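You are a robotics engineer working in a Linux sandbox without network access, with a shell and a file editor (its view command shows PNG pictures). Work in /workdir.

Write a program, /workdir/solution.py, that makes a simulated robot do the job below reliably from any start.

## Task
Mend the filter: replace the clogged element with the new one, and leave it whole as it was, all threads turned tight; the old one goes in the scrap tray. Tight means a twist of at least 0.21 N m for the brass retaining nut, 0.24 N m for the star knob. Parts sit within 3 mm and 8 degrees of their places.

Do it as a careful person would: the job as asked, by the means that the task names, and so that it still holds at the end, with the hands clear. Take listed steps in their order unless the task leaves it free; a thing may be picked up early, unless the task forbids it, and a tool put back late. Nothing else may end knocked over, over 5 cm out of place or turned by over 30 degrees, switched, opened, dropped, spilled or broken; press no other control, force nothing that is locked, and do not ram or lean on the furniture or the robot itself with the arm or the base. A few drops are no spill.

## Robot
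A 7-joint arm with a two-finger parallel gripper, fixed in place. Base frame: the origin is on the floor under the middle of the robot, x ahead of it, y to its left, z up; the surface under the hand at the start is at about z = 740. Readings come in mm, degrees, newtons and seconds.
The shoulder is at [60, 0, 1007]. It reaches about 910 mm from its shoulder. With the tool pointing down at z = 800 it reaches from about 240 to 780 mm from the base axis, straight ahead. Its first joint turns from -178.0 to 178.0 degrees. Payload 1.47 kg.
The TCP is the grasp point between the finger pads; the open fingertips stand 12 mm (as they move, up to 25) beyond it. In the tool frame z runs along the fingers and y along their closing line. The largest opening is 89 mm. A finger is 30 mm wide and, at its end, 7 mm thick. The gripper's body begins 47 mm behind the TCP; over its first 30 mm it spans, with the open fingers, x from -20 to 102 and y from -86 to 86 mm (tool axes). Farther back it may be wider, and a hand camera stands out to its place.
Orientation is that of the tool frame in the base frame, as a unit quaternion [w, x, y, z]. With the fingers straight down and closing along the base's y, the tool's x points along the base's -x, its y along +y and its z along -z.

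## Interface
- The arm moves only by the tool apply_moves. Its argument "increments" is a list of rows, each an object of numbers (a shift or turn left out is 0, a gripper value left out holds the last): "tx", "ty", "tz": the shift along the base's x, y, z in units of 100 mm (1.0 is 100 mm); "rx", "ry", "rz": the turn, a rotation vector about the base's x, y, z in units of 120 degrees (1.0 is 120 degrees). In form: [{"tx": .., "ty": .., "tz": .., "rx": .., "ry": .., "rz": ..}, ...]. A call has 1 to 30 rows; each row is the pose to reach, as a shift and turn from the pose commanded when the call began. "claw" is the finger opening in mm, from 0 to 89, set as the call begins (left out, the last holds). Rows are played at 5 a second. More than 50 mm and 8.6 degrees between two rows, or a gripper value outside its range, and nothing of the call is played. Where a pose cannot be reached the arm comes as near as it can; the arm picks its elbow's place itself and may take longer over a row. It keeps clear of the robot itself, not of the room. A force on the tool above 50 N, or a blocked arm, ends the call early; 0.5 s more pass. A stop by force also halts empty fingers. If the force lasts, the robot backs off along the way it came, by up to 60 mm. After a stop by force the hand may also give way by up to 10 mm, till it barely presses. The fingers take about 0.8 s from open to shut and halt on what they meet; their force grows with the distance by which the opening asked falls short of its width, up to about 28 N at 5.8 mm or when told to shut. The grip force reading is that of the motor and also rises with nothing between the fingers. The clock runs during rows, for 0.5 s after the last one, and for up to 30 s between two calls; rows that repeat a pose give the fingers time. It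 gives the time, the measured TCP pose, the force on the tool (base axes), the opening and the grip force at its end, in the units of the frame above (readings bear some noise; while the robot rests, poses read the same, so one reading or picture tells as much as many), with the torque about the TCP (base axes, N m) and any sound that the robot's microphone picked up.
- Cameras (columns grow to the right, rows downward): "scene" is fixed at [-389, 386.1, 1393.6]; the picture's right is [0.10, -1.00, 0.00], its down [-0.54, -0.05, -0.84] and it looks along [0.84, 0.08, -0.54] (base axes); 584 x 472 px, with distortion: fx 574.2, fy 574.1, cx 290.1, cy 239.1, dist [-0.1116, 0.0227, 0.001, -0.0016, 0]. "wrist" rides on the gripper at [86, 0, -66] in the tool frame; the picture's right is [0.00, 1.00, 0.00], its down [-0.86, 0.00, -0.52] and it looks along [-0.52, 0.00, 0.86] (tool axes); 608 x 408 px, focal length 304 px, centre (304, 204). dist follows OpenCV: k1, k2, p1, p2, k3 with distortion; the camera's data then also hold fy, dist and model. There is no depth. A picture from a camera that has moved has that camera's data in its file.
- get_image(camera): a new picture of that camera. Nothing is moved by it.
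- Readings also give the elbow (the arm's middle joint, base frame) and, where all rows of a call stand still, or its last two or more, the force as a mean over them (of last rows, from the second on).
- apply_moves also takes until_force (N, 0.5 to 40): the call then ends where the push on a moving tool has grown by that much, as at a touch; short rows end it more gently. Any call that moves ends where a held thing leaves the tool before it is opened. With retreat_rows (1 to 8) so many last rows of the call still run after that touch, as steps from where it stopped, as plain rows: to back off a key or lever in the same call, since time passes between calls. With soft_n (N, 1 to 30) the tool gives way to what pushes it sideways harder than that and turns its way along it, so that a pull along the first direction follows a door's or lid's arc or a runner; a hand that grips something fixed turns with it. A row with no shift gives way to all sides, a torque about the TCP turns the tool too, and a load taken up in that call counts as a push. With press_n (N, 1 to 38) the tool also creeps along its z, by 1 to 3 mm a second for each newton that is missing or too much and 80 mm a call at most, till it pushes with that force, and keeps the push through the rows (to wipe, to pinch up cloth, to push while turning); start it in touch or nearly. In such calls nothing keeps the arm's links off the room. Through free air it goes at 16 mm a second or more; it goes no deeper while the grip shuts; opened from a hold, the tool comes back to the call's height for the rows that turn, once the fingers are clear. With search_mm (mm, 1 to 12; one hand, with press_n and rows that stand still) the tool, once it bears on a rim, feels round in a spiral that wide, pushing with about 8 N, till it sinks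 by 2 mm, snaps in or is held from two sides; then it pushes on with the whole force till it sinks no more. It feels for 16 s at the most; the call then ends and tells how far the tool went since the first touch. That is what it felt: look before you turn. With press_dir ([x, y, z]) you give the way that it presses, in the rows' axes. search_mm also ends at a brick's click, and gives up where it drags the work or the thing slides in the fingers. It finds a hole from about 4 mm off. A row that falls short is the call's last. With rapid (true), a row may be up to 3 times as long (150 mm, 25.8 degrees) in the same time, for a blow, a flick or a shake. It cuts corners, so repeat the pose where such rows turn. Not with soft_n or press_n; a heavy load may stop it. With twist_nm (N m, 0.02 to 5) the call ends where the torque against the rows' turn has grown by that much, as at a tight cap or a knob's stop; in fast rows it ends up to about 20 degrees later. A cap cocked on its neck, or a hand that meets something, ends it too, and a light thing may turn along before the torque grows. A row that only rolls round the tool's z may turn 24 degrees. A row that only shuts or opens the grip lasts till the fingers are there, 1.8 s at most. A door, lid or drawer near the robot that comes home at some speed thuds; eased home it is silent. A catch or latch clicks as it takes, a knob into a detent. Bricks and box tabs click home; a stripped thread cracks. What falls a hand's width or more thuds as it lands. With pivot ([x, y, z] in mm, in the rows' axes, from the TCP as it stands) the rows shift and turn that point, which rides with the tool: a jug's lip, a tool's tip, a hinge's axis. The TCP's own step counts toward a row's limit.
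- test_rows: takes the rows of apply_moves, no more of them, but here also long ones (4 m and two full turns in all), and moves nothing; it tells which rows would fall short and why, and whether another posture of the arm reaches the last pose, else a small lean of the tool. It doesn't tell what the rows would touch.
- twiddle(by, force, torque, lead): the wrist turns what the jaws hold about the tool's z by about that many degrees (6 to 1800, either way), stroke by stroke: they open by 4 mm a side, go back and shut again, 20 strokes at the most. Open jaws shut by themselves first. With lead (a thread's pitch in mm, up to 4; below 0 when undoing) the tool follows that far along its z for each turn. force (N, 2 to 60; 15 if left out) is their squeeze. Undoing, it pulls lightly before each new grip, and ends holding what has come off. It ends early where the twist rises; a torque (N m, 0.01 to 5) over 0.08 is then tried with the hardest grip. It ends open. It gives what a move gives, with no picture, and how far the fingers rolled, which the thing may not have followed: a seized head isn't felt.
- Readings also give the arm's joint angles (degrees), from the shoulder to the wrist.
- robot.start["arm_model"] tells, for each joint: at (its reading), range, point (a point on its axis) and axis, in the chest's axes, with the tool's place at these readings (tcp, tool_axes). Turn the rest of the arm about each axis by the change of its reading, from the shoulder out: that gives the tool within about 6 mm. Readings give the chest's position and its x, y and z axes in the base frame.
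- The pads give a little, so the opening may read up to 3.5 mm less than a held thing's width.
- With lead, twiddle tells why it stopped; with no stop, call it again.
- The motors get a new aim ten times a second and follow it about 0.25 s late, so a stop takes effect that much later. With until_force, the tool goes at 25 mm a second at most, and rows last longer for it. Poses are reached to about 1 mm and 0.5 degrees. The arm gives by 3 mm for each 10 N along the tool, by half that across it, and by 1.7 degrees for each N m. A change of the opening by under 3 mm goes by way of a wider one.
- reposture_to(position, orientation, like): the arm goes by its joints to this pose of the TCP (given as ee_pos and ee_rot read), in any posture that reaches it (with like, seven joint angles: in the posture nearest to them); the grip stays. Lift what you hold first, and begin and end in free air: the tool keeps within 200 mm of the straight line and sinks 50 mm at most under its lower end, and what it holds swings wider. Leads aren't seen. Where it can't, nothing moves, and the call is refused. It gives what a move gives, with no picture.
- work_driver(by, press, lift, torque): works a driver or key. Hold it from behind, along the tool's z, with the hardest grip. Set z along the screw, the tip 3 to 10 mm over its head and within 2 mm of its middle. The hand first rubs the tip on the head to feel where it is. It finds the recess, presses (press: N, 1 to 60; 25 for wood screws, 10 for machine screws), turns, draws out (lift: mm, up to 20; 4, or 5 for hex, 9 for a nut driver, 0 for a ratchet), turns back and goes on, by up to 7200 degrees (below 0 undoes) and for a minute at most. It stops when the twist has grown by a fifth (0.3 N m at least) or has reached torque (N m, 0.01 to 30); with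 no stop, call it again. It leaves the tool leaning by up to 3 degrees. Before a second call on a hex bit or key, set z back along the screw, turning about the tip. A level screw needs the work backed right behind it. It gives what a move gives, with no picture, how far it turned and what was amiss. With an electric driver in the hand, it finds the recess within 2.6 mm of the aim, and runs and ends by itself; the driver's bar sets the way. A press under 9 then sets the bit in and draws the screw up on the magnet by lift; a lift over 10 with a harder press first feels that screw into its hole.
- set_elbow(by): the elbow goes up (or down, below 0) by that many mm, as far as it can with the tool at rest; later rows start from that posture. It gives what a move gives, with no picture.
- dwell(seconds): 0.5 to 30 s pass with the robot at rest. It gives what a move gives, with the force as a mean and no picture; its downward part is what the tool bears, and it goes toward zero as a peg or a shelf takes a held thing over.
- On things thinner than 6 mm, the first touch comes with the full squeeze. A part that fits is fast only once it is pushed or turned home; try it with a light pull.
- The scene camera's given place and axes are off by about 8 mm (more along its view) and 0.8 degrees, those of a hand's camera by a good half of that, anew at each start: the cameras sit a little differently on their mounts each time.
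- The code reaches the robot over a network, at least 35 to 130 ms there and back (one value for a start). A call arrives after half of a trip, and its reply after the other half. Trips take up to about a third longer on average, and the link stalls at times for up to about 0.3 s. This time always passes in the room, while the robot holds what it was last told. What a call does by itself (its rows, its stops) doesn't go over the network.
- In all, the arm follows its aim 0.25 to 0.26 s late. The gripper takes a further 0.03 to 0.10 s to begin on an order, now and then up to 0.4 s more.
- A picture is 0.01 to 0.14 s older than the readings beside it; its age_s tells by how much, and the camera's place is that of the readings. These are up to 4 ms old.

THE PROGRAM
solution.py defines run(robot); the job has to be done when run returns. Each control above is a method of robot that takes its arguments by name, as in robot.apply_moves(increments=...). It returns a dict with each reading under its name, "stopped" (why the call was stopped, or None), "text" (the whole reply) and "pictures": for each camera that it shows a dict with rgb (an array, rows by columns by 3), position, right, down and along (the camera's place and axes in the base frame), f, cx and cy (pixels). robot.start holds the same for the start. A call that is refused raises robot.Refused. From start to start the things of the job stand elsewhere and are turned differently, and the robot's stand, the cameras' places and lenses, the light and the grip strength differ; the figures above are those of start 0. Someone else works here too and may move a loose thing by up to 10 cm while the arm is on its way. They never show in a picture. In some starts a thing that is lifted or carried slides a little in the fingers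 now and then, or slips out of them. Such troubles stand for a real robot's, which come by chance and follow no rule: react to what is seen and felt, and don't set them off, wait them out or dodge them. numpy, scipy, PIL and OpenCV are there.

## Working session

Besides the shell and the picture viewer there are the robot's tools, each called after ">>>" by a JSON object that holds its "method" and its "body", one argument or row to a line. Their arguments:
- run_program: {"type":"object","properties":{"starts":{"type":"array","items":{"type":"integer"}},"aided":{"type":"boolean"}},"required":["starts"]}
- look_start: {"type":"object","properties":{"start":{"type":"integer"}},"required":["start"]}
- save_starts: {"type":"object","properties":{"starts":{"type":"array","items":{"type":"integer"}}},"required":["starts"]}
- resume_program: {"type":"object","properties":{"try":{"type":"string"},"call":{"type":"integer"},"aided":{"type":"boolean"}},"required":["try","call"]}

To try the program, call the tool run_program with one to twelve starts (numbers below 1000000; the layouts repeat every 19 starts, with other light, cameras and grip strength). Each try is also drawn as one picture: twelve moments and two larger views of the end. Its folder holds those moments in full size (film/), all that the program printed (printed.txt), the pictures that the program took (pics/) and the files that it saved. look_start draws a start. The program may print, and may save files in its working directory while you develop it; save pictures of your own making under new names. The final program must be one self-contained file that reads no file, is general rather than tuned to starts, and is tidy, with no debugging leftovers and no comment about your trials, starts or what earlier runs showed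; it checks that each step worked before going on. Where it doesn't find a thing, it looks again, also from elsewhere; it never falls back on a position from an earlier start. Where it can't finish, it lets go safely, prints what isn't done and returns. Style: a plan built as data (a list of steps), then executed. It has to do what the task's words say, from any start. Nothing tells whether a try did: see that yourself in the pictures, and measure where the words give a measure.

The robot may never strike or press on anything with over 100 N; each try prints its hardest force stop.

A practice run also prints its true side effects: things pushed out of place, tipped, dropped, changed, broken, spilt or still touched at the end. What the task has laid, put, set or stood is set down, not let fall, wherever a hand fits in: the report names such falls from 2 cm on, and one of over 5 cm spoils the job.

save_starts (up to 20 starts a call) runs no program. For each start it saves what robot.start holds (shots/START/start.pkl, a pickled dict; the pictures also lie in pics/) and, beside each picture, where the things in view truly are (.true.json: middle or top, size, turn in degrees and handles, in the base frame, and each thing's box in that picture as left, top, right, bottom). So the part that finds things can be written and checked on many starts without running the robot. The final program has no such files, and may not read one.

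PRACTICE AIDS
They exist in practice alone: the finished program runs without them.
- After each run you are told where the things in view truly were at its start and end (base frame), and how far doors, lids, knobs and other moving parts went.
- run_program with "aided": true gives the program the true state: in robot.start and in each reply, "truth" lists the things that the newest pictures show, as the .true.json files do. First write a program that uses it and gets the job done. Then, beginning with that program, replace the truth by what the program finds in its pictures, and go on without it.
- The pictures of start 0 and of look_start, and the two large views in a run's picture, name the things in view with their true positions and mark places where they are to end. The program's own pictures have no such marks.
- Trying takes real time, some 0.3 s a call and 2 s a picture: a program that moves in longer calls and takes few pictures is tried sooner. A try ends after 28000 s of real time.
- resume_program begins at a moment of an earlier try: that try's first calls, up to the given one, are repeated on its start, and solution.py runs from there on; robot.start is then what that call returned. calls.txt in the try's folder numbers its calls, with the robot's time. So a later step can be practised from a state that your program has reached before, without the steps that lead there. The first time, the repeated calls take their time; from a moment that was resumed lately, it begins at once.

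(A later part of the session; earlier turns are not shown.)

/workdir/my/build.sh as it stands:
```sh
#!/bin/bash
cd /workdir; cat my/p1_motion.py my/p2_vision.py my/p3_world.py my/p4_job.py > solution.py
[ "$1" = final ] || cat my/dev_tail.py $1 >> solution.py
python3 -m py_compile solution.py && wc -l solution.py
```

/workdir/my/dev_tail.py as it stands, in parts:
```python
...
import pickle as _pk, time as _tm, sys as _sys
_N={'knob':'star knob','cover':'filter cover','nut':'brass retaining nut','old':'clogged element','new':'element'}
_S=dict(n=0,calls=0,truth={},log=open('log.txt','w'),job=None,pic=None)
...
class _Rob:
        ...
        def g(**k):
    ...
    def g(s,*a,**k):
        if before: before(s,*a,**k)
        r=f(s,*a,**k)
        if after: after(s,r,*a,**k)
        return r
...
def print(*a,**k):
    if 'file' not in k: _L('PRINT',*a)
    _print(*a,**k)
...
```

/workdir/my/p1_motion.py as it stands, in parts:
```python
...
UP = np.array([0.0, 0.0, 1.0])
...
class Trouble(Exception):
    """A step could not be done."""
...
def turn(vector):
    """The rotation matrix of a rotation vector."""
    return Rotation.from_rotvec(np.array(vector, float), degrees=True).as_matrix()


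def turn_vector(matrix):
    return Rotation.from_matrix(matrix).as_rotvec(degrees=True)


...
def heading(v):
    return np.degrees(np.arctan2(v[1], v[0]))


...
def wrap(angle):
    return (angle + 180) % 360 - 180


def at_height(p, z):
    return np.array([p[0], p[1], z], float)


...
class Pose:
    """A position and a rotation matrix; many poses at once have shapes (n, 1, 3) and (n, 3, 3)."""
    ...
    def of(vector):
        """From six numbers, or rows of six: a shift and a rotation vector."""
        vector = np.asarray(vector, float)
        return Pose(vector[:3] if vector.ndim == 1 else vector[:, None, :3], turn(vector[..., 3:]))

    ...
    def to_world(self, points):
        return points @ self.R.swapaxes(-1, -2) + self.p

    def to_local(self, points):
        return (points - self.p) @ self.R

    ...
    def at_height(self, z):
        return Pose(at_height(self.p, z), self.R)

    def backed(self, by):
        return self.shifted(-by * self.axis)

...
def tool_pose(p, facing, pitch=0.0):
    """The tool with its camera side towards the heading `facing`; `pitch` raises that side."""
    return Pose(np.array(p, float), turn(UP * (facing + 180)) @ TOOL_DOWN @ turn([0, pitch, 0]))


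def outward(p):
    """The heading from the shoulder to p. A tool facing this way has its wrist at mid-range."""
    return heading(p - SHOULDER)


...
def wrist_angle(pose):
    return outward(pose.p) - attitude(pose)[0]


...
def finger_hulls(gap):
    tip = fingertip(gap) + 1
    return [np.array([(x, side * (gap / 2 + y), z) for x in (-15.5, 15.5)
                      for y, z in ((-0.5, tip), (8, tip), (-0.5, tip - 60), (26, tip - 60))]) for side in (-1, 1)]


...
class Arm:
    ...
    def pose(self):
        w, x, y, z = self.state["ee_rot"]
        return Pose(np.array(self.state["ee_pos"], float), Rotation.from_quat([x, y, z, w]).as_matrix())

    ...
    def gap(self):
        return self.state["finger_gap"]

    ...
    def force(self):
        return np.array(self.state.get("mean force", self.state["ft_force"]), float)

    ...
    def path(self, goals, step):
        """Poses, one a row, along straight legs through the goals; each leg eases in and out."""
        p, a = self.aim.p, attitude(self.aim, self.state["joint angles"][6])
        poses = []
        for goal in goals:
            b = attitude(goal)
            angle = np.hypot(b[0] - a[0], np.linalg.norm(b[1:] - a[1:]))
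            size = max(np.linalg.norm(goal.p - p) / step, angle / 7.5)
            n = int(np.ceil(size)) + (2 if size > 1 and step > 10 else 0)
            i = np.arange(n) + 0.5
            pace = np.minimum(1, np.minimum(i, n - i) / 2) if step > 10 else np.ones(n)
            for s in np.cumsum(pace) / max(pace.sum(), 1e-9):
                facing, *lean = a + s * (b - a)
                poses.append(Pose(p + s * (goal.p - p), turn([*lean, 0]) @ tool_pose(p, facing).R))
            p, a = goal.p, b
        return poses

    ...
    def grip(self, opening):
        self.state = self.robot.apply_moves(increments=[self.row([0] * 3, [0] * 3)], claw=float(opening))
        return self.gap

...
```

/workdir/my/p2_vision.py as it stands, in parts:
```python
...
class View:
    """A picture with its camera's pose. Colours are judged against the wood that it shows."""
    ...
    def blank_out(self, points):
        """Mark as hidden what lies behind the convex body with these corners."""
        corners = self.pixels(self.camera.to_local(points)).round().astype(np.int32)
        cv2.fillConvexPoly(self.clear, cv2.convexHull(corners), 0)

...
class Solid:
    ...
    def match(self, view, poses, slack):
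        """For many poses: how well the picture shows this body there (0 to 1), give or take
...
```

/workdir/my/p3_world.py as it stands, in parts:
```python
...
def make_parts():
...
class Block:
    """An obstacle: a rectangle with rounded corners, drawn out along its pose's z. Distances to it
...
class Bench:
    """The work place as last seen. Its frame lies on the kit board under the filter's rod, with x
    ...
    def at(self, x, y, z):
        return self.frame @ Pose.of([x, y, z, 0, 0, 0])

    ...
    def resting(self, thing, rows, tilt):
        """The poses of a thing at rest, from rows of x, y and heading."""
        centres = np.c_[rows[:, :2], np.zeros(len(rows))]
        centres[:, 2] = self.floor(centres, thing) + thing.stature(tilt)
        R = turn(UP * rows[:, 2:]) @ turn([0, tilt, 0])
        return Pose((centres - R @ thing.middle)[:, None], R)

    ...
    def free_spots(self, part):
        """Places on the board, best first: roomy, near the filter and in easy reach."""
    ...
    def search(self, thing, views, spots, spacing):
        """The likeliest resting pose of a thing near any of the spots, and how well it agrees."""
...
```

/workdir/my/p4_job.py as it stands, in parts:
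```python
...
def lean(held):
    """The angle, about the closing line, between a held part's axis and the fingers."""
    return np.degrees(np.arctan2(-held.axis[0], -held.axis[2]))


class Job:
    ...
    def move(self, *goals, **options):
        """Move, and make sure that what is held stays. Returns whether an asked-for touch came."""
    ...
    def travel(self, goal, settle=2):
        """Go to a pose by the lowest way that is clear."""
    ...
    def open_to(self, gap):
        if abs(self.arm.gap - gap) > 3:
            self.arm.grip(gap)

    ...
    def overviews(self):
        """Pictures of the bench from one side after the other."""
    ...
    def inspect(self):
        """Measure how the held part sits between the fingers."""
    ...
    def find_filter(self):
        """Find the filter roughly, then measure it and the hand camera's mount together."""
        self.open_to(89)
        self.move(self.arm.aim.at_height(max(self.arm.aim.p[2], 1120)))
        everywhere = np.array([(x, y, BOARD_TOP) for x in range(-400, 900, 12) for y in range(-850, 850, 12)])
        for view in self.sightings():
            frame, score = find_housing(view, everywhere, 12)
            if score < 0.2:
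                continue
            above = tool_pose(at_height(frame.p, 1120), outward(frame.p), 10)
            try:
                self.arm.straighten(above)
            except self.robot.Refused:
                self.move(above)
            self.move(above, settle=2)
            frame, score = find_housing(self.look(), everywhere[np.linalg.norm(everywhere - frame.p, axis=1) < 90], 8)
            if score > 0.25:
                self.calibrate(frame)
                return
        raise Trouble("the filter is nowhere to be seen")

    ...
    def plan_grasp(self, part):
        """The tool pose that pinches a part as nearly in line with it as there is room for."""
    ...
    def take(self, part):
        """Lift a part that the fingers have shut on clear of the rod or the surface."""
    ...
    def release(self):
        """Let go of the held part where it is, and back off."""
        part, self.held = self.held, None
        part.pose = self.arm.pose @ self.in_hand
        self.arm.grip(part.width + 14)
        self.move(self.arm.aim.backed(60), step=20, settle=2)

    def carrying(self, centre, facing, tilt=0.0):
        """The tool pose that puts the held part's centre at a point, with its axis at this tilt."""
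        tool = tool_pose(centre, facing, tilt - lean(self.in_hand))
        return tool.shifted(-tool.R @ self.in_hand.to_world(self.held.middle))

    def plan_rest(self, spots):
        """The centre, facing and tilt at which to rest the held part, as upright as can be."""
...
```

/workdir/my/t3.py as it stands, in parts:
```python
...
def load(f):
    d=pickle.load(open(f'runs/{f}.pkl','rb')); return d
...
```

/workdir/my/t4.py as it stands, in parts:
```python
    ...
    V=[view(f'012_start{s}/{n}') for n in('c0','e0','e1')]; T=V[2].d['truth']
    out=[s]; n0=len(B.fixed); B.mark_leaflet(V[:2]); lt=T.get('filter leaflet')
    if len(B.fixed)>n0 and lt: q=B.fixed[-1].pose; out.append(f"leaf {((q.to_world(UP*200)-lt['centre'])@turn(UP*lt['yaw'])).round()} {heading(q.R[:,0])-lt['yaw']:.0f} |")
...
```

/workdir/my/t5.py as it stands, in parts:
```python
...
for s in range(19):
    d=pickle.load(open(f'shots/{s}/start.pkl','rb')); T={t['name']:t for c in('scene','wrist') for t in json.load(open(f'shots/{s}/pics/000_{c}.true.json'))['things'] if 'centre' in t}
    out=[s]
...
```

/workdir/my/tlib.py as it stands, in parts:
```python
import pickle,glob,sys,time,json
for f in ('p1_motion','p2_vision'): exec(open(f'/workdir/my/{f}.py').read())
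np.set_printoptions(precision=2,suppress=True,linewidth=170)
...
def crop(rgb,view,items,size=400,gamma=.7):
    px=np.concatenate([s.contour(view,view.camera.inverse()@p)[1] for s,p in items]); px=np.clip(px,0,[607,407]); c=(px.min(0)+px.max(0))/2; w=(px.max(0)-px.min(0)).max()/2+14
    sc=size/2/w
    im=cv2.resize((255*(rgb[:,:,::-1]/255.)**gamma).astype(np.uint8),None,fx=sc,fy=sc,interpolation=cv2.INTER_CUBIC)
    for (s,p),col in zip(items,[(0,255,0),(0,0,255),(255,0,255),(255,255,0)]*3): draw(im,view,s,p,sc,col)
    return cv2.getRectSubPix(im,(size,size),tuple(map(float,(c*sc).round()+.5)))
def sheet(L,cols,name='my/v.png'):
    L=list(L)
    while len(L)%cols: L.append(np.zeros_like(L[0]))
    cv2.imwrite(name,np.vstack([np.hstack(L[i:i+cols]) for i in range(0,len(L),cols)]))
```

```bash
cd /workdir; sed -i 's/if score < 0.2:/if score < 0.13:/; s/if score > 0.25:/if score > 0.2:/' my/p4_job.py; cat > my/mock.py <<'E'
import pickle,json,time,sys,glob
for f in ('p1_motion','p2_vision','p3_world','p4_job'): exec(open(f'/workdir/my/{f}.py').read())
np.set_printoptions(precision=1,suppress=True,linewidth=170)
class Rob:
    Refused=KeyError
    def __init__(s,start):
        s.start=start; w,x,y,z=start['ee_rot']; s.P=Pose(np.array(start['ee_pos']),Rotation.from_quat([x,y,z,w]).as_matrix()); s.gap=89; s.t=0; s.j7=start['joint angles'][6]
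    def rep(s):
        x,y,z,w=Rotation.from_matrix(s.P.R).as_quat()
        return {'ee_pos':s.P.p,'ee_rot':[w,x,y,z],'finger_gap':s.gap,'ft_force':[0,0,0],'stopped':None,'joint angles':[0]*6+[wrist_angle(s.P)],'t':s.t}
    def apply_moves(s,increments,claw=None,**k):
        if claw is not None: s.gap=claw
        prev=Pose(np.zeros(3),np.eye(3))
        for r in increments:
            q=Pose(np.array([r['tx'],r['ty'],r['tz']])*100,turn(np.array([r['rx'],r['ry'],r['rz']])*120))
            assert np.linalg.norm(q.p-prev.p)<50.01 and np.linalg.norm(turn_vector(q.R@prev.R.T))<8.6,(q.p-prev.p,turn_vector(q.R@prev.R.T)); prev=q
        s.P=Pose(s.P.p+q.p,q.R@s.P.R); s.t+=.2*len(increments)+.5
        return s.rep()
def setup(s):
    d=pickle.load(open(f'shots/{s}/start.pkl','rb')); T={t['name']:t for c in('scene','wrist') for t in json.load(open(f'shots/{s}/pics/000_{c}.true.json'))['things'] if 'centre' in t}
    for f in glob.glob(f'runs/012_start{s}/e1.pkl'): T.update(pickle.load(open(f,'rb'))['truth'])
    j=Job(Rob(d)); F=at_height(T['filter cover']['centre'],758); yaw=T['filter cover']['yaw']; B=j.bench=Bench(Pose(F,turn(UP*yaw)),list(j.parts.values())); P=j.parts
    for n in('knob','cover','nut','old'): P[n].pose=B.at(0,0,P[n].seat)
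    B.tray.pose=B.at(195,95,0); e=T['element']; P['new'].pose=B.resting(P['new'],np.array([[*e['centre'][:2],yaw+90]]),90 if e['tilt']>45 else 0)[0]
    L=T.get('filter leaflet')
    Q=Pose(np.array(L['centre']),turn(UP*L['yaw']))@Pose.of([0,-96,-132,0,0,0]) if L else B.at(0,230,-18)
    B.leaflet=[Block(Q@Pose.of([0,0,0,54,0,0])@Pose.of([0,165,-200,0,0,0]),(430,330),200,bears=False)]
    j.look=lambda:None
    return j
def pick(j,p,out):
    j.open_to(p.width+18); g=j.plan_grasp(p); j.travel(g.backed(60)); j.move(g); j.arm.grip(p.width); j.take(p); out.append(f'g({wrist_angle(g):.0f},{lean(j.in_hand):.0f})')
def down(j,spots,out):
    c,f,t=j.plan_rest(spots); j.travel(j.carrying(c+UP*20,f,t)); j.move(j.carrying(c,f,t)); j.release(); out.append(f'{j.bench.frame.to_local(c)[:2].round().astype(int).tolist()}w{wrap(outward(c)-f):.0f}t{t}')
def put(j,p,out):
    B=j.bench
    for _ in range(6):
        pick(j,p,out)
        if abs(lean(j.in_hand))<12: break
        down(j,B.free_spots(p),out)
    else: raise Trouble('loop')
    f=heading(B.frame.R[:,0]); f=min((f,f+180),key=lambda f:abs(wrap(f-outward(B.frame.p)))); j.travel(j.carrying(B.at(0,0,156).p+p.middle,f)); j.move(j.carrying(B.at(0,0,p.seat).p+p.middle,f)); j.release()
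if __name__=='__main__':
  for s in range(19):
    j=setup(s); B=j.bench; P=j.parts; out=[s]; t=time.time()
    try:
        j.move(tool_pose(at_height(B.frame.p,1120),outward(B.frame.p),10)); out.append(f'views{len(list(j.overviews()))}')
        for n in('knob','cover','nut'): out.append(n); pick(j,P[n],out); down(j,B.free_spots(P[n]),out)
        pick(j,P['old'],out); j.travel(j.carrying(B.tray.centre+UP*110,outward(B.tray.centre),0)); down(j,[B.tray.pose.p],out)
        for n in('new','nut','cover','knob'): out.append(n); put(j,P[n],out)
    except Trouble as e: out.append(f'TROUBLE {e}')
    print(*out,f'{time.time()-t:.0f}s sim{j.robot.t:.0f}')
E
python3 my/mock.py
```

```text
0 views6 knob g(-13,-0) [-150, -68]w0t0 cover g(-1,-0) [175, -90]w0t0 nut g(-1,-0) [-150, 20]w0t0 g(-1,-0) [195, 95]w0t0 new g(-3,-0) nut g(-0,-0) cover g(-0,-0) knob g(-0,-0) 8s sim154
1 views6 knob g(-8,0) [-150, -68]w0t0 cover g(4,0) [-100, 130]w0t0 nut g(4,0) [75, 130]w0t0 g(4,0) [195, 95]w0t0 new g(3,0) nut g(0,0) cover g(0,-0) knob g(0,0) 7s sim156
2 views6 knob g(12,0) [-150, 64]w0t0 cover g(-0,0) [175, -90]w0t0 nut g(-0,0) [50, 130]w0t0 g(-0,0) [195, 95]w0t0 new g(25,40) [-150, -68]w0t0 g(-6,0) nut g(0,-0) cover g(0,-0) knob g(0,-0) 10s sim174
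3 views6 knob g(15,-0) [-150, 64]w0t0 cover g(3,-0) [-175, -90]w0t0 nut g(3,-0) [75, 108]w0t0 g(3,-0) [195, 95]w0t0 new g(-3,0) nut g(0,-0) cover g(0,-0) knob g(0,-0) 9s sim159
4 views6 knob g(15,-0) [-150, -68]w0t0 cover g(3,-0) [-200, 86]w0t0 nut g(3,-0) [75, 108]w0t0 g(3,-0) [195, 95]w0t0 new g(-1,-0) nut g(0,-0) cover g(0,-0) knob g(0,-0) 10s sim158
5 views6 knob g(15,0) [-150, -90]w0t0 cover g(3,0) [200, -68]w0t0 nut g(3,0) [-225, -68]w0t0 g(3,0) [195, 95]w0t0 new g(2,-0) nut g(0,0) cover g(0,0) knob g(-0,0) 11s sim160
6 views6 knob g(-13,-0) [-150, -68]w0t0 cover g(-1,-0) [175, -90]w0t0 nut g(-1,-0) [-150, 20]w0t0 g(-1,-0) [195, 95]w0t0 new g(6,-0) nut g(-0,-0) cover g(-0,-0) knob g(-0,-0) 12s sim154
7 views6 knob g(-12,0) [150, -68]w0t0 cover g(-0,0) [-150, -90]w0t0 nut g(-0,0) [225, -46]w0t0 g(-0,0) [195, 95]w0t0 new g(2,-25) [75, -90]w0t0 g(-0,-0) nut g(-0,-0) cover g(-0,0) knob g(-0,0) 12s sim172
8 views6 knob g(-10,0) [150, -68]w0t0 cover g(2,0) [-225, -90]w0t0 nut g(2,-0) [225, -46]w0t0 g(2,-0) [195, 95]w0t0 new g(-5,-0) nut g(-0,-0) cover g(0,-0) knob g(-0,-0) 12s sim159
9 views6 knob g(-15,-0) [-150, -68]w0t0 cover g(-3,-0) [175, -90]w0t0 nut g(-3,-0) [-125, -2]w0t0 g(-3,-0) [195, 95]w0t0 new g(0,-15) [50, 130]w0t0 g(0,0) nut g(0,-0) cover g(-0,-0) knob g(-0,-0) 12s sim169
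10 views6 knob g(-3,-0) [-150, -68]w0t0 cover g(-3,-0) [175, -90]w0t0 nut g(-3,-0) [75, 108]w0t0 g(-3,0) [195, 95]w0t0 new g(35,45) [-150, 42]w90t0 g(0,0) nut g(0,0) cover g(0,0) knob g(0,0) 11s sim171
11 views6 knob g(-8,-0) [150, -68]w0t0 cover g(4,-0) [-225, -90]w0t0 nut g(4,0) [75, 108]w0t0 g(4,0) [195, 95]w0t0 new g(-0,0) nut g(-0,0) cover g(0,0) knob g(-0,0) 11s sim157
12 views6 knob g(7,-0) [-150, -68]w0t0 cover g(-5,0) [225, -90]w0t0 nut g(-5,0) [-100, 108]w0t0 g(-5,0) [195, 95]w0t0 new g(1,0) nut g(0,-0) cover g(0,-0) knob g(-0,0) 10s sim162
13 views6 knob g(-13,-0) [150, -68]w0t0 cover g(-1,-0) [-225, -90]w0t0 nut g(-1,-0) [75, 108]w0t0 g(-1,-0) [195, 95]w0t0 new g(-5,-0) nut g(-0,-0) cover g(-0,-0) knob g(0,-0) 10s sim159
14 views6 knob g(-6,-0) [150, -68]w0t0 cover g(-6,-0) [-150, -90]w0t0 nut g(-6,-0) [225, -46]w0t0 g(-6,-0) [195, 95]w0t0 new g(1,-15) [50, 108]w0t0 g(0,0) nut g(0,0) cover g(0,-0) knob g(0,0) 10s sim167
15 views6 knob g(-3,-0) [-150, -68]w0t0 cover g(-3,-0) [175, -68]w0t0 nut g(-3,-0) [75, 108]w0t0 g(-3,-0) [195, 95]w0t0 new g(-0,0) nut g(0,0) cover g(0,-0) knob g(-0,-0) 10s sim156
16 views6 knob g(-14,0) [-150, -68]w0t0 cover g(-2,0) [-225, 64]w0t0 nut g(-2,0) [50, 130]w0t0 g(-2,0) [195, 95]w0t0 new g(5,0) nut g(0,-0) cover g(0,-0) knob g(0,-0) 8s sim156
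17 views6 knob g(15,0) [-175, -90]w0t0 cover g(3,0) [200, -68]w0t0 nut g(3,0) [75, 108]w0t0 g(3,0) [195, 95]w0t0 new g(-1,0) nut g(0,0) cover g(0,0) knob g(-0,0) 9s sim161
18 views6 knob g(-17,-0) [-150, -68]w0t0 cover g(-5,-0) [175, -90]w0t0 nut g(-5,-0) [-75, -90]w0t0 g(-5,-0) [195, 95]w0t0 new g(5,-10) nut g(0,-0) cover g(-0,-0) knob g(0,0) 7s sim156
```

```bash
cd /workdir; my/build.sh
```

```text
1392 solution.py
```

>>> {"method": "run_program", "body": {
  "starts": [0,2,4,7],
  "aided": true
}}

```text
start 0: the program ran to its end; ended at 672 s after 399 calls; force stops 0; side effects: none; picture: runs/013_start0/film.png
truly, at the start (base frame, mm): element middle [252.0, 593.0, 786.0], turned -9.0 degrees; filter cover middle [240.0, 453.0, 835.0], turned -45.0 degrees; star knob middle [240.0, 453.0, 891.0], turned -45.0 degrees; scrap tray top [445.0, 382.0, 762.0], turned -45.0 degrees; filter head middle [240.0, 453.0, 829.0], turned -45.0 degrees; filter kit board middle [255.0, 467.0, 749.0], turned -45.0 degrees; scrap tray middle [445.0, 382.0, 773.0], turned -45.0 degrees
truly, at the end (base frame, mm): element middle [252.0, 593.0, 786.0], turned -9.0 degrees; filter cover middle [301.0, 266.0, 803.0], turned -66.0 degrees; brass retaining nut middle [386.0, 492.0, 766.0], turned 50.0 degrees; star knob middle [85.0, 510.0, 769.0], turned 88.0 degrees; clogged element middle [446.0, 381.0, 790.0], turned -60.0 degrees; scrap tray top [445.0, 382.0, 762.0], turned -45.0 degrees; filter leaflet middle [449.0, 749.0, 873.0], turned -33.0 degrees; filter head middle [240.0, 453.0, 829.0], turned -45.0 degrees; filter kit board middle [255.0, 467.0, 749.0], turned -45.0 degrees; scrap tray middle [445.0, 382.0, 773.0], turned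 -45.0 degrees
put the clogged element in the scrap tray: the scrap tray is nowhere to be seen
put the clogged element in the scrap tray: the scrap tray is nowhere to be seen
put the clogged element in the scrap tray: the scrap tray is nowhere to be seen
put the clogged element in the scrap tray: the scrap tray is nowhere to be seen
put the clogged element in the scrap tray: the scrap tray is nowhere to be seen
Not done: put the clogged element in the scrap tray; put the new element on; put the retaining nut on; turn the retaining nut tight; put the cover on; put the star knob on; turn the star knob tight; check the result with the hand clear
t 672.2 calls 399 pics 94

start 2: the program ran to its end; ended at 590 s after 329 calls; force stops 0; side effects: none; picture: runs/013_start2/film.png
truly, at the start (base frame, mm): element middle [328.0, 691.0, 760.0], turned -44.0 degrees; filter cover middle [311.0, 382.0, 835.0], turned -45.0 degrees; star knob middle [311.0, 382.0, 891.0], turned -45.0 degrees; scrap tray top [516.0, 311.0, 762.0], turned -45.0 degrees; filter head middle [311.0, 382.0, 829.0], turned -45.0 degrees; filter kit board middle [325.0, 396.0, 749.0], turned -45.0 degrees
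truly, at the end (base frame, mm): element middle [328.0, 691.0, 760.0], turned -44.0 degrees; filter cover middle [311.0, 382.0, 835.0], turned -45.0 degrees; star knob middle [249.0, 533.0, 769.0], turned 70.0 degrees; scrap tray top [516.0, 311.0, 762.0], turned -45.0 degrees; filter head middle [311.0, 382.0, 829.0], turned -45.0 degrees; filter kit board middle [325.0, 396.0, 749.0], turned -45.0 degrees; scrap tray middle [516.0, 311.0, 773.0], turned -45.0 degrees; filter leaflet middle [561.0, 662.0, 873.0], turned -42.0 degrees
lift the cover off: the fingers do not get round the cover
lift the cover off: the fingers do not get round the cover
lift the cover off: the fingers do not get round the cover
lift the cover off: the fingers do not get round the cover
lift the cover off: the fingers do not get round the cover
Not done: lift the cover off; unscrew the retaining nut; put the clogged element in the scrap tray; put the new element on; put the retaining nut on; turn the retaining nut tight; put the cover on; put the star knob on; turn the star knob tight; check the result with the hand clear
t 589.5 calls 329 pics 101

start 4: the program ran to its end; ended at 598 s after 329 calls; force stops 0; side effects: none; picture: runs/013_start4/film.png
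truly, at the start (base frame, mm): element middle [537.0, 148.0, 786.0], turned -90.0 degrees; filter cover middle [440.0, 100.0, 835.0], turned -90.0 degrees; star knob middle [440.0, 100.0, 891.0], turned -90.0 degrees; scrap tray top [535.0, -95.0, 762.0], turned -90.0 degrees; filter head middle [440.0, 100.0, 829.0], turned -90.0 degrees; filter kit board middle [460.0, 100.0, 749.0], turned -90.0 degrees; scrap tray middle [535.0, -95.0, 773.0], turned -90.0 degrees; filter leaflet middle [768.0, 209.0, 873.0], turned -82.0 degrees
truly, at the end (base frame, mm): element middle [537.0, 148.0, 786.0], turned -90.0 degrees; filter cover middle [440.0, 100.0, 835.0], turned -90.0 degrees; star knob middle [372.0, 250.0, 769.0], turned 39.0 degrees; scrap tray top [535.0, -95.0, 762.0], turned -90.0 degrees; filter head middle [440.0, 100.0, 829.0], turned -90.0 degrees; filter kit board middle [460.0, 100.0, 749.0], turned -90.0 degrees; scrap tray middle [535.0, -95.0, 773.0], turned -90.0 degrees; filter leaflet middle [768.0, 209.0, 873.0], turned -82.0 degrees
lift the cover off: the fingers do not get round the cover
lift the cover off: the fingers do not get round the cover
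lift the cover off: the fingers do not get round the cover
lift the cover off: the fingers do not get round the cover
lift the cover off: the fingers do not get round the cover
Not done: lift the cover off; unscrew the retaining nut; put the clogged element in the scrap tray; put the new element on; put the retaining nut on; turn the retaining nut tight; put the cover on; put the star knob on; turn the star knob tight; check the result with the hand clear
t 598.4 calls 329 pics 101

start 7: the program ran to its end; ended at 564 s after 329 calls; force stops 0; side effects: none; picture: runs/013_start7/film.png
truly, at the start (base frame, mm): element middle [245.0, 780.0, 786.0], turned -178.0 degrees; filter cover middle [276.0, 559.0, 835.0], turned -45.0 degrees; star knob middle [276.0, 559.0, 891.0], turned -45.0 degrees; scrap tray top [481.0, 488.0, 762.0], turned -45.0 degrees
truly, at the end (base frame, mm): element middle [245.0, 780.0, 786.0], turned -178.0 degrees; filter cover middle [276.0, 558.0, 835.0], turned -45.0 degrees; star knob middle [333.0, 404.0, 769.0], turned 57.0 degrees; scrap tray top [481.0, 488.0, 762.0], turned -45.0 degrees; filter head middle [276.0, 558.0, 829.0], turned -45.0 degrees; filter kit board middle [290.0, 573.0, 749.0], turned -45.0 degrees; scrap tray middle [481.0, 488.0, 773.0], turned -45.0 degrees; filter leaflet middle [517.0, 805.0, 873.0], turned -42.0 degrees
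lift the cover off: the fingers do not get round the cover
lift the cover off: the fingers do not get round the cover
lift the cover off: the fingers do not get round the cover
lift the cover off: the fingers do not get round the cover
lift the cover off: the fingers do not get round the cover
Not done: lift the cover off; unscrew the retaining nut; put the clogged element in the scrap tray; put the new element on; put the retaining nut on; turn the retaining nut tight; put the cover on; put the star knob on; turn the star knob tight; check the result with the hand clear
t 564.1 calls 329 pics 101
```

```bash
cd /workdir; cut -c1-230 runs/013_start0/log.txt | grep -v 'CALL apply_moves {.until_force.: 5}' | head -120; grep -A9 'STEP lift the cover' runs/013_start2/log.txt | cut -c1-260
```

```text
 ==== STEP find the filter
[2 t1] housing (array([232.1, 437.1, 758. ]), -45.1) 0.4
[3 t1]   CALL reposture_to  [232.2, 436.7, 1120.4] F [0.3, 0.1, -0.2] T 0.03 gap 88.8 | None | 
[5 t6] housing (array([243.7, 447.4, 758. ]), -45.1) 0.64
[15 t23] calibrated [240.16 452.52 757.47] -44.89 [ 86.19  -3.2  -65.4 ] [240.0, 453.0, 835.0]
[15 t23] ==== STEP find the new element and the tray
[17 t28] v7 recognise tray True [0.8] err [ 4.4  0.3 -0.5] tilt 0.0/0 [197.8  97.9  -0. ]
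[17 t28] v7 recognise new True [0.77, 'rod0.09'] err [ 0.7  0.5 -0.6] tilt 0.0/0 [-90.6 108.7  -0. ]
[17 t28] ==== STEP unscrew the star knob
[18 t31] grasp knob [240.2 452.5 907.5] wrist -13 lean 0 J [80.4, 1.4, -13.3, 101.5, -8.5, 58.8, 25.1]
[20 t34] v8 recognise knob True ['rod0.77'] err [ 0.2 -0.5  0.5] tilt 0.0/0 [  0.    0.  122.5]
[20 t34] grasp knob [240.2 452.5 908. ] wrist 7 lean 0 J [78.6, 3.3, -10.4, 113.1, 0.4, 63.7, -13.0]
[23 t40] v9 recognise knob True ['rod0.71'] err [ 0.2 -0.5 -0.1] tilt 0.0/0 [  0.    0.  121.9]
[28 t47] stroke knob 216 {} False h 122.5 F [ 2.1 -0.4  1.9] T 0.01 gap 34.3
[34 t57] stroke knob 216 {} False h 123.1 F [ 0.7 -3.1  2.6] T -0.05 gap 34.2
[40 t67] stroke knob 216 {} False h 123.7 F [0.1 3.2 0.3] T -0.02 gap 34.1
[46 t76] stroke knob 216 {} False h 124.3 F [-1.6  0.5 -2.8] T -0.03 gap 34.4
[52 t86] stroke knob 216 {} False h 124.9 F [ 2.7  0.8 -0.1] T 0.0 gap 34.5
[58 t95] stroke knob 216 {} False h 125.5 F [ 4.3 -0.4 -0.3] T -0.02 gap 34.3
[64 t105] stroke knob 216 {} False h 126.1 F [ 0.5 -1.7  2.2] T -0.01 gap 34.4
[70 t115] stroke knob 216 {} False h 126.7 F [ 0.5 -0.7  2.3] T -0.04 gap 34.3
[76 t124] stroke knob 216 {} False h 127.3 F [ 3.  -0.1 -2.1] T -0.02 gap 34.2
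[82 t134] stroke knob 216 {} False h 127.9 F [-0.4 -0.3  3.2] T -0.02 gap 34.1
[88 t144] stroke knob 216 {} False h 128.0 F [-0.5 -1.5  0.9] T 0.0 gap 34.3
[90 t146] rest [-150.  -68.   12.] 0 0
[92 t151] v10 inspect knob 0.9 was (array([-0.1,  0. , 27.8]), 0.1) now [-0.   0.  27.6] -0.1 err [ 0.  -0.8 -0.5] tilt 0.1/0 gap 34.3
[94 t153]   CALL apply_moves {'until_force': 3} [85.0, 509.7, 784.9] F [0.2, -0.6, 0.2] T 0.0 gap 34.3 | stopped in row 6: the force on the tool changed by as much as was asked; the commanded pose now lies on the row's line, as fa
[97 t157] v11 recognise knob True [0.69] err [ 0.3  0.2 -0. ] tilt 0.0/0 [-150.4  -68.5    0. ]
[97 t157] ==== STEP lift the cover off
[98 t159] grasp cover [240.2 452.5 869.5] wrist -1 lean 0 J [69.4, 17.5, 18.8, 117.0, -7.7, 46.7, 5.8]
[100 t164] v12 recognise cover True ['rod0.73'] err [ 0.2  0.5 -1.1] tilt 0.0/0 [ 0.   0.  31.5]
[100 t164] grasp cover [240.2 452.5 868.9] wrist -1 lean 0 J [56.1, 5.6, 12.5, 116.7, -1.6, 58.0, 0.3]
[103 t169] v13 recognise cover True ['rod0.58'] err [ 0.2  0.5 -0.2] tilt 0.0/0 [ 0.   0.  32.3]
[105 t177] rest [175. -90.  45.] 0 0
[107 t180] v14 inspect cover 0.43 was (array([ 1.5, -0.2, 78.2]), 0.1) now [ 0.8 -0.2 78.2] 0.2 err [-0.5 -0.5  0.1] tilt 0.2/0 gap 58.1
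[109 t182]   CALL apply_moves {'until_force': 3} [300.3, 265.0, 836.0] F [0.1, -0.6, -0.1] T -0.02 gap 58.1 | stopped in row 5: the force on the tool changed by as much as was asked; the commanded pose now lies on the row's line, 
[112 t187] v15 recognise cover True [0.44, 0.47, 'rod0.00'] err [-0.7 -0.4 -0.5] tilt 0.0/0 [174.6 -90.    0.1]
[112 t187] ==== STEP unscrew the retaining nut
[113 t190] grasp nut [240.2 452.5 880. ] wrist -1 lean 0 J [45.8, -15.9, 1.8, 146.0, 0.5, 49.9, -0.8]
[115 t195] v16 recognise nut True ['rod0.72'] err [0.2 0.5 0.3] tilt 0.0/0 [ 0.   0.  94.3]
[115 t195] grasp nut [240.2 452.5 880.3] wrist -1 lean 0 J [54.7, 4.8, 14.0, 115.7, -1.4, 59.6, 0.4]
[118 t200] v17 recognise nut True ['rod0.71'] err [0.2 0.5 0.6] tilt 0.0/0 [ 0.   0.  94.6]
[123 t208] stroke nut 216 {} False h 95.5 F [-0.3 -1.   0.2] T 0.06 gap 31.6
[129 t217] stroke nut 216 {} False h 96.4 F [-0.2 -4.1  2.4] T -0.04 gap 32.1
[135 t227] stroke nut 216 {} False h 97.3 F [ 0.7  0.5 -1.9] T -0.01 gap 31.5
[141 t236] stroke nut 216 {} False h 98.2 F [ 0.   0.2 -0.4] T -0.03 gap 30.8
[147 t246] stroke nut 216 {} False h 99.1 F [ 0.  -0.1  0.4] T 0.02 gap 30.9
[153 t256] stroke nut 216 {} False h 100.0 F [-2.6  1.6 -0.8] T 0.0 gap 31.4
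[159 t266] stroke nut 216 {} False h 100.9 F [1.2 1.4 0.9] T 0.01 gap 31.9
[165 t276] stroke nut 216 {} False h 101.8 F [0.3 0.8 0.6] T -0.04 gap 31.5
[171 t286] stroke nut 216 {} False h 102.7 F [3.  0.5 0.1] T 0.0 gap 31.2
[177 t295] stroke nut 216 {} False h 103.0 F [-0.2  0.8  2. ] T 0.0 gap 31.4
[183 t304] stroke nut 216 {} False h 103.0 F [-1.1 -1.2 -0.3] T -0.02 gap 31.5
[185 t308] rest [ 75. 130.   8.] 0 0
[187 t314] v18 inspect nut 0.84 was (array([-0.5, -0.1, 28.8]), -0.1) now [-1.3 -0.1 28.7] -0.4 err [-0.6 -1.  -0.9] tilt 0.3/0 gap 31.5
[189 t315]   CALL apply_moves {'until_force': 3} [386.2, 492.1, 785.6] F [-0.3, -0.2, 0.6] T 0.04 gap 31.5 | stopped in row 6: the force on the tool changed by as much as was asked; the commanded pose now lies on the row's line, a
[192 t320] v19 recognise nut True [0.8] err [ 0.6  0.2 -0. ] tilt 0.0/0 [ 75.7 131.4  -0. ]
[192 t320] ==== STEP put the clogged element in the scrap tray
[193 t322] grasp old [240.2 452.5 858.5] wrist -1 lean 0 J [48.0, 30.2, 10.1, 97.0, -6.5, 53.1, 4.5]
[195 t328] v20 recognise old True ['rod0.74'] err [ 0.2  0.5 -1.4] tilt 0.0/0 [ 0.   0.  37.1]
[195 t328] grasp old [240.2 452.5 857.6] wrist -1 lean 0 J [50.7, 6.1, 18.3, 118.2, -2.4, 56.0, 1.2]
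[198 t334] v21 recognise old True ['rod0.72'] err [ 0.2  0.5 -1.1] tilt 0.0/0 [ 0.   0.  37.4]
[202 t345] v22 recognise tray True [0.51, 0.62] err [-0.  -2.4 -1. ] tilt 0.0/0 [196.6  92.8  -0.4]
[202 t345] rest [197.  93.  32.] 0 0
[204 t348] v23 inspect old 0.6 was (array([ 0.2,  0. , 63.6]), -0.2) now [-1.  -0.2 62.9] -1.8 err [-0.5  0.2 -0.3] tilt 1.6/0 gap 39.9
[206 t349]   CALL apply_moves {'until_force': 3} [445.3, 378.8, 824.8] F [0.3, -0.4, 0.3] T 0.02 gap 39.9 | stopped in row 5: the force on the tool changed by as much as was asked; the commanded pose now lies on the row's line, as
[209 t354] v24 recognise old True [0.49, 0.5, 'rod0.01'] err [ 0.  -0.3 -0.8] tilt 0.0/0 [197.3  93.7   3.7]
[210 t354] v25 recognise tray False [0.0, 0.32] err [-0.  -2.4 -1. ] tilt 0.0/0 [196.6  92.8  -0.4]
[213 t360] v26 recognise tray False [0.0, 0.24] err [-0.  -2.4 -1. ] tilt 0.0/0 [196.6  92.8  -0.4]
[215 t363] v27 recognise tray False [0.0, 0.0] no truth [196.6  92.8  -0.4]
[217 t367] v28 recognise tray False [0.0, 0.19] err [-0.  -2.4 -1. ] tilt 0.0/0 [196.6  92.8  -0.4]
[219 t370] v29 recognise tray False [0.0, 0.0] err [-0.  -2.4 -1. ] tilt 0.0/0 [196.6  92.8  -0.4]
[221 t376] v30 recognise tray False [0.0, 0.25] err [-0.  -2.4 -1. ] tilt 0.0/0 [196.6  92.8  -0.4]
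[223 t380] v31 recognise tray False [0.0, 0.19] err [-0.  -2.4 -1. ] tilt 0.0/0 [196.6  92.8  -0.4]
[223 t380] PRINT put the clogged element in the scrap tray: the scrap tray is nowhere to be seen
[227 t385] grasp old [446.  379.7 824.2] wrist 2 lean 0 J [66.5, 17.9, -2.9, 92.1, -6.9, 51.5, 22.0]
[229 t388] v32 recognise old True [0.49, 0.5, 'rod0.01'] err [-0.2 -0.8 -0.8] tilt 0.0/0 [197.4  93.1   3.7]
[229 t388] grasp old [445.8 379.2 824.2] wrist 3 lean 0 J [49.8, 18.6, -6.0, 107.5, 2.4, 53.6, 0.2]
[232 t394] v33 recognise old False [0.37, 0.42, 'rod0.01'] err [-0.2 -0.8 -0.8] tilt 0.0/0 [197.4  93.1   3.7]
[234 t398] v34 recognise old True [0.49, 0.51, 'rod0.01'] err [-0.1 -0.5 -0.7] tilt 0.0/0 [197.3  93.5   3.8]
[234 t398] grasp old [445.9 379.5 824.3] wrist 3 lean 0 J [51.4, 18.6, -7.5, 107.4, 2.9, 54.0, 1.0]
[236 t402] v35 recognise old True [0.51, 0.53, 'rod0.01'] err [ 0.  -0.5 -0.7] tilt 0.0/0 [197.4  93.6   3.8]
[236 t402] grasp old [446.  379.5 824.3] wrist 3 lean 0 J [51.4, 18.4, -7.5, 107.7, 2.9, 53.9, 1.0]
[239 t408] v36 recognise old False [0.4, 0.42, 'rod0.00'] err [ 0.  -0.5 -0.7] tilt 0.0/0 [197.4  93.6   3.8]
[241 t411] v37 recognise old True [0.52, 0.54, 'rod0.01'] err [ 0.1 -0.4 -0.8] tilt 0.0/0 [197.4  93.6   3.8]
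[241 t411] grasp old [446.1 379.6 824.2] wrist 3 lean 0 J [50.5, 18.4, -6.5, 107.4, 2.5, 54.3, 0.8]
[243 t415] v38 recognise old True [0.54, 0.56, 'rod0.01'] err [-0.1 -0.4 -0.7] tilt 0.0/0 [197.2  93.5   3.8]
[243 t415] grasp old [445.9 379.6 824.3] wrist 3 lean 0 J [50.5, 18.4, -6.5, 107.4, 2.5, 54.3, 0.8]
[246 t420] v39 recognise old False [0.38, 0.43, 'rod0.00'] err [-0.1 -0.4 -0.7] tilt 0.0/0 [197.2  93.5   3.8]
[248 t424] v40 recognise old True [0.52, 0.52, 'rod0.01'] err [-0.1 -0.7 -0.8] tilt 0.0/0 [197.4  93.4   3.7]
[248 t424] grasp old [445.9 379.3 824.2] wrist 3 lean 0 J [49.6, 18.4, -5.6, 107.3, 2.1, 54.3, 1.0]
[250 t428] v41 recognise old True [0.48, 0.5, 'rod0.01'] err [ 0.1 -0.8 -0.8] tilt 0.0/0 [197.6  93.4   3.7]
[250 t428] grasp old [446.1 379.2 824.2] wrist 3 lean 0 J [49.6, 18.3, -5.7, 107.5, 2.2, 54.2, 1.4]
[253 t434] v42 recognise old True [0.42, 0.47, 'rod0.00'] err [ 0.3 -0.3 -0.4] tilt 0.0/0 [197.4  93.8   4.1]
[257 t440] v43 recognise tray True [0.57] err [-0.5 -1.8 -1. ] tilt 0.0/0 [195.8  93.   -0.5]
[257 t440] rest [196.  93.  32.] 0 0
[259 t442] v44 inspect old 0.59 was (array([-0.2, -0. , 62.3]), -0.1) now [-4.4 -0.1 63.8] -3.6 err [-2.6 -2.  -1.9] tilt 3.4/0 gap 39.1
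[261 t444]   CALL apply_moves {'until_force': 3} [445.0, 380.3, 824.7] F [0.0, -0.3, -0.4] T -0.01 gap 39.1 | stopped in row 5: the force on the tool changed by as much as was asked; the commanded pose now lies on the row's line, 
[264 t448] v45 recognise old True [0.51, 0.53, 'rod0.00'] err [-0.5 -0.3 -0.9] tilt 0.0/0 [195.4  96.1   3.6]
[265 t448] v46 recognise tray False [0.0, 0.32] err [-0.5 -1.8 -1. ] tilt 0.0/0 [195.8  93.   -0.5]
[268 t455] v47 recognise tray False [0.0, 0.23] err [-0.5 -1.8 -1. ] tilt 0.0/0 [195.8  93.   -0.5]
[270 t458] v48 recognise tray False [0.0, 0.0] no truth [195.8  93.   -0.5]
[272 t461] v49 recognise tray False [0.0, 0.2] err [-0.5 -1.8 -1. ] tilt 0.0/0 [195.8  93.   -0.5]
[274 t465] v50 recognise tray False [0.0, 0.0] err [-0.5 -1.8 -1. ] tilt 0.0/0 [195.8  93.   -0.5]
[276 t470] v51 recognise tray False [0.0, 0.27] err [-0.5 -1.8 -1. ] tilt 0.0/0 [195.8  93.   -0.5]
[278 t474] v52 recognise tray False [0.0, 0.2] err [-0.5 -1.8 -1. ] tilt 0.0/0 [195.8  93.   -0.5]
[278 t474] PRINT put the clogged element in the scrap tray: the scrap tray is nowhere to be seen
[282 t479] grasp old [446.5 382.7 824.1] wrist 3 lean 0 J [78.0, 18.3, -16.3, 92.1, -1.3, 51.5, 18.6]
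[284 t483] v53 recognise old True [0.49, 0.51, 'rod0.01'] err [-0.7 -0.1 -0.8] tilt 0.0/0 [195.2  96.2   3.7]
[284 t483] grasp old [446.3 382.9 824.2] wrist 3 lean 0 J [61.1, 19.1, -18.1, 107.6, 7.2, 54.1, -2.2]
[287 t489] v54 recognise old True [0.38, 0.46, 'rod0.01'] err [-1.2 -1.  -0.9] tilt 0.0/0 [195.4  95.1   3.7]
[291 t495] v55 recognise tray True [0.55, 0.67] err [-0.2 -1.6 -1. ] tilt 0.0/0 [195.9  93.4  -0.5]
[291 t495] rest [196.  93.  32.] 0 0
[293 t498] v56 inspect old 0.61 was (array([-0.2, -0. , 63.4]), -0.1) now [-0.3  0.  63. ] -1.8 err [ 0.1 -0.6 -0.3] tilt 1.6/0 gap 38.7
[295 t499]   CALL apply_moves {'until_force': 3} [444.2, 379.1, 824.7] F [0.1, -0.1, 0.4] T 0.04 gap 38.7 | stopped in row 6: the force on the tool changed by as much as was asked; the commanded pose now lies on the row's line, as
[298 t504] v57 recognise old True [0.52, 0.54, 'rod0.01'] err [-0.3 -0.  -0.8] tilt 0.0/0 [196.1  93.    3.7]
[299 t504] v58 recognise tray False [0.0, 0.33] err [-0.2 -1.6 -1. ] tilt 0.0/0 [195.9  93.4  -0.5]
[302 t510] v59 recognise tray False [0.0, 0.23] err [-0.2 -1.6 -1. ] tilt 0.0/0 [195.9  93.4  -0.5]
[304 t513] v60 recognise tray False [0.0, 0.0] no truth [195.9  93.4  -0.5]
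[306 t517] v61 recognise tray False [0.0, 0.19] err [-0.2 -1.6 -1. ] tilt 0.0/0 [195.9  93.4  -0.5]
[97 t163] ==== STEP lift the cover off
[98 t165] grasp cover [311.2 381.8 870.1] wrist -1 lean 0 J [49.1, 27.5, 24.3, 104.5, -14.1, 50.3, 9.8]
[100 t170] v12 recognise cover True ['rod0.58'] err [ 0.2 -0.2 -0.4] tilt 0.0/0 [ 0.   0.  31.5]
[100 t170] grasp cover [311.2 381.8 869.6] wrist -1 lean 0 J [35.4, -0.1, 21.3, 123.7, 0.0, 56.5, -0.5]
[103 t175] v13 recognise cover False ['rod0.30', 0.33, 'rod0.30'] err [ 0.2 -0.2 -0.4] tilt 0.0/0 [ 0.   0.  31.5]
[105 t179] v14 recognise cover True ['rod0.59'] err [ 0.2 -0.2 -0.4] tilt 0.0/0 [ 0.   0.  31.5]
[105 t179] grasp cover [311.2 381.8 869.6] wrist -1 lean 0 J [35.1, -0.2, 21.6, 123.5, 0.1, 56.7, -0.6]
[107 t182] v15 recognise cover True ['rod0.59'] err [ 0.2 -0.2 -0.4] tilt 0.0/0 [ 0.   0.  31.4]
[107 t182] grasp cover [311.2 381.8 869.6] wrist -1 lean 0 J [35.1, -0.2, 21.6, 123.5, 0.1, 56.7, -0.6]
[110 t187] v16 recognise cover False ['rod0.32', 0.35, 'rod0.32'] err [ 0.2 -0.2 -0.4] tilt 0.0/0 [ 0.   0.  31.4]
```

```bash
cd /workdir; cat > my/rlib.py <<'E'
import pickle,json,time,sys,glob,re
for f in ('p1_motion','p2_vision','p3_world','p4_job'): exec(open(f'/workdir/my/{f}.py').read())
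_t=open('/workdir/my/tlib.py').read(); exec(_t[_t.index('np.set_print'):])
NAMES={'knob':'star knob','cover':'filter cover','nut':'brass retaining nut','old':'clogged element','new':'element','tray':'scrap tray'}
def restore(f):
    d=pickle.load(open(f,'rb')); j=Job.__new__(Job); U=lambda q:None if q is None else Pose(q[0].copy(),q[1].copy())
    j.parts=make_parts(); j.mount=U(d['mount']); j.bench=Bench(U(d['bench']),list(j.parts.values()))
    for k,p in j.parts.items(): p.pose=U(d['parts'][k])
    j.bench.tray.pose=U(d['tray'])
    if d['leaflet']: j.bench.leaflet=[Block(U(d['leaflet']),(430,330),200,bears=False)]
    j.held=d['held'] and j.parts[d['held']]; j.in_hand=U(d['in_hand']); T=Pose(d['p'],d['R'])
    v=View(d,T@j.mount,T)
    for q in finger_hulls(d['gap']): v.blank_out(T.to_world(q))
    j.look=lambda:v; j.things=dict(j.parts,tray=j.bench.tray)
    return j,v,d
def events(run,kind):
    for line in open(f'{run}/log.txt'):
        m=re.search(r' v(\d+) '+kind+r' (\w+)',line)
        if m: yield f'{run}/v{int(m[1]):03d}.pkl',m[2]
def label(im,t):
    cv2.putText(im,t,(4,16),0,.5,(0,0,255),1,cv2.LINE_AA); return im
E
python3 - <<'E'
exec(open('/workdir/my/rlib.py').read())
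L=[]
for f,n in [('013_start2/v013','cover'),('013_start4/v013','cover'),('013_start7/v013','cover'),('013_start0/v015','cover'),('013_start0/v033','old'),('013_start0/v044','old'),('013_start0/v018','nut'),('013_start0/v010','knob')]:
    j,v,d=restore(f'runs/{f}.pkl'); p=j.parts[n]
    if j.held: j.inspect(); pose=v.tool@j.in_hand
    else: pose=p.pose
    print(f,[p.solid.match(v,Pose(pose.p[None,None],pose.R[None]),s)[0].round(2)[0] for s in(.3,.7,1,1.5,2,3)])
    L.append(label(crop(d['rgb'],v,[(p.solid,pose)],400),f))
sheet(L,4)
E
```

```text
013_start2/v013 [np.float64(0.21), np.float64(0.21), np.float64(0.26), np.float64(0.3), np.float64(0.34), np.float64(0.38)]
013_start4/v013 [np.float64(0.25), np.float64(0.25), np.float64(0.29), np.float64(0.32), np.float64(0.36), np.float64(0.44)]
013_start7/v013 [np.float64(0.24), np.float64(0.25), np.float64(0.3), np.float64(0.33), np.float64(0.38), np.float64(0.44)]
013_start0/v015 [np.float64(0.42), np.float64(0.42), np.float64(0.44), np.float64(0.47), np.float64(0.49), np.float64(0.53)]
013_start0/v033 [np.float64(0.32), np.float64(0.34), np.float64(0.37), np.float64(0.43), np.float64(0.44), np.float64(0.41)]
013_start0/v044 [np.float64(0.61), np.float64(0.64), np.float64(0.73), np.float64(0.76), np.float64(0.73), np.float64(0.66)]
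013_start0/v018 [np.float64(0.85), np.float64(0.86), np.float64(0.86), np.float64(0.93), np.float64(0.96), np.float64(0.96)]
013_start0/v010 [np.float64(0.9), np.float64(0.93), np.float64(0.94), np.float64(0.94), np.float64(0.94), np.float64(0.95)]
```

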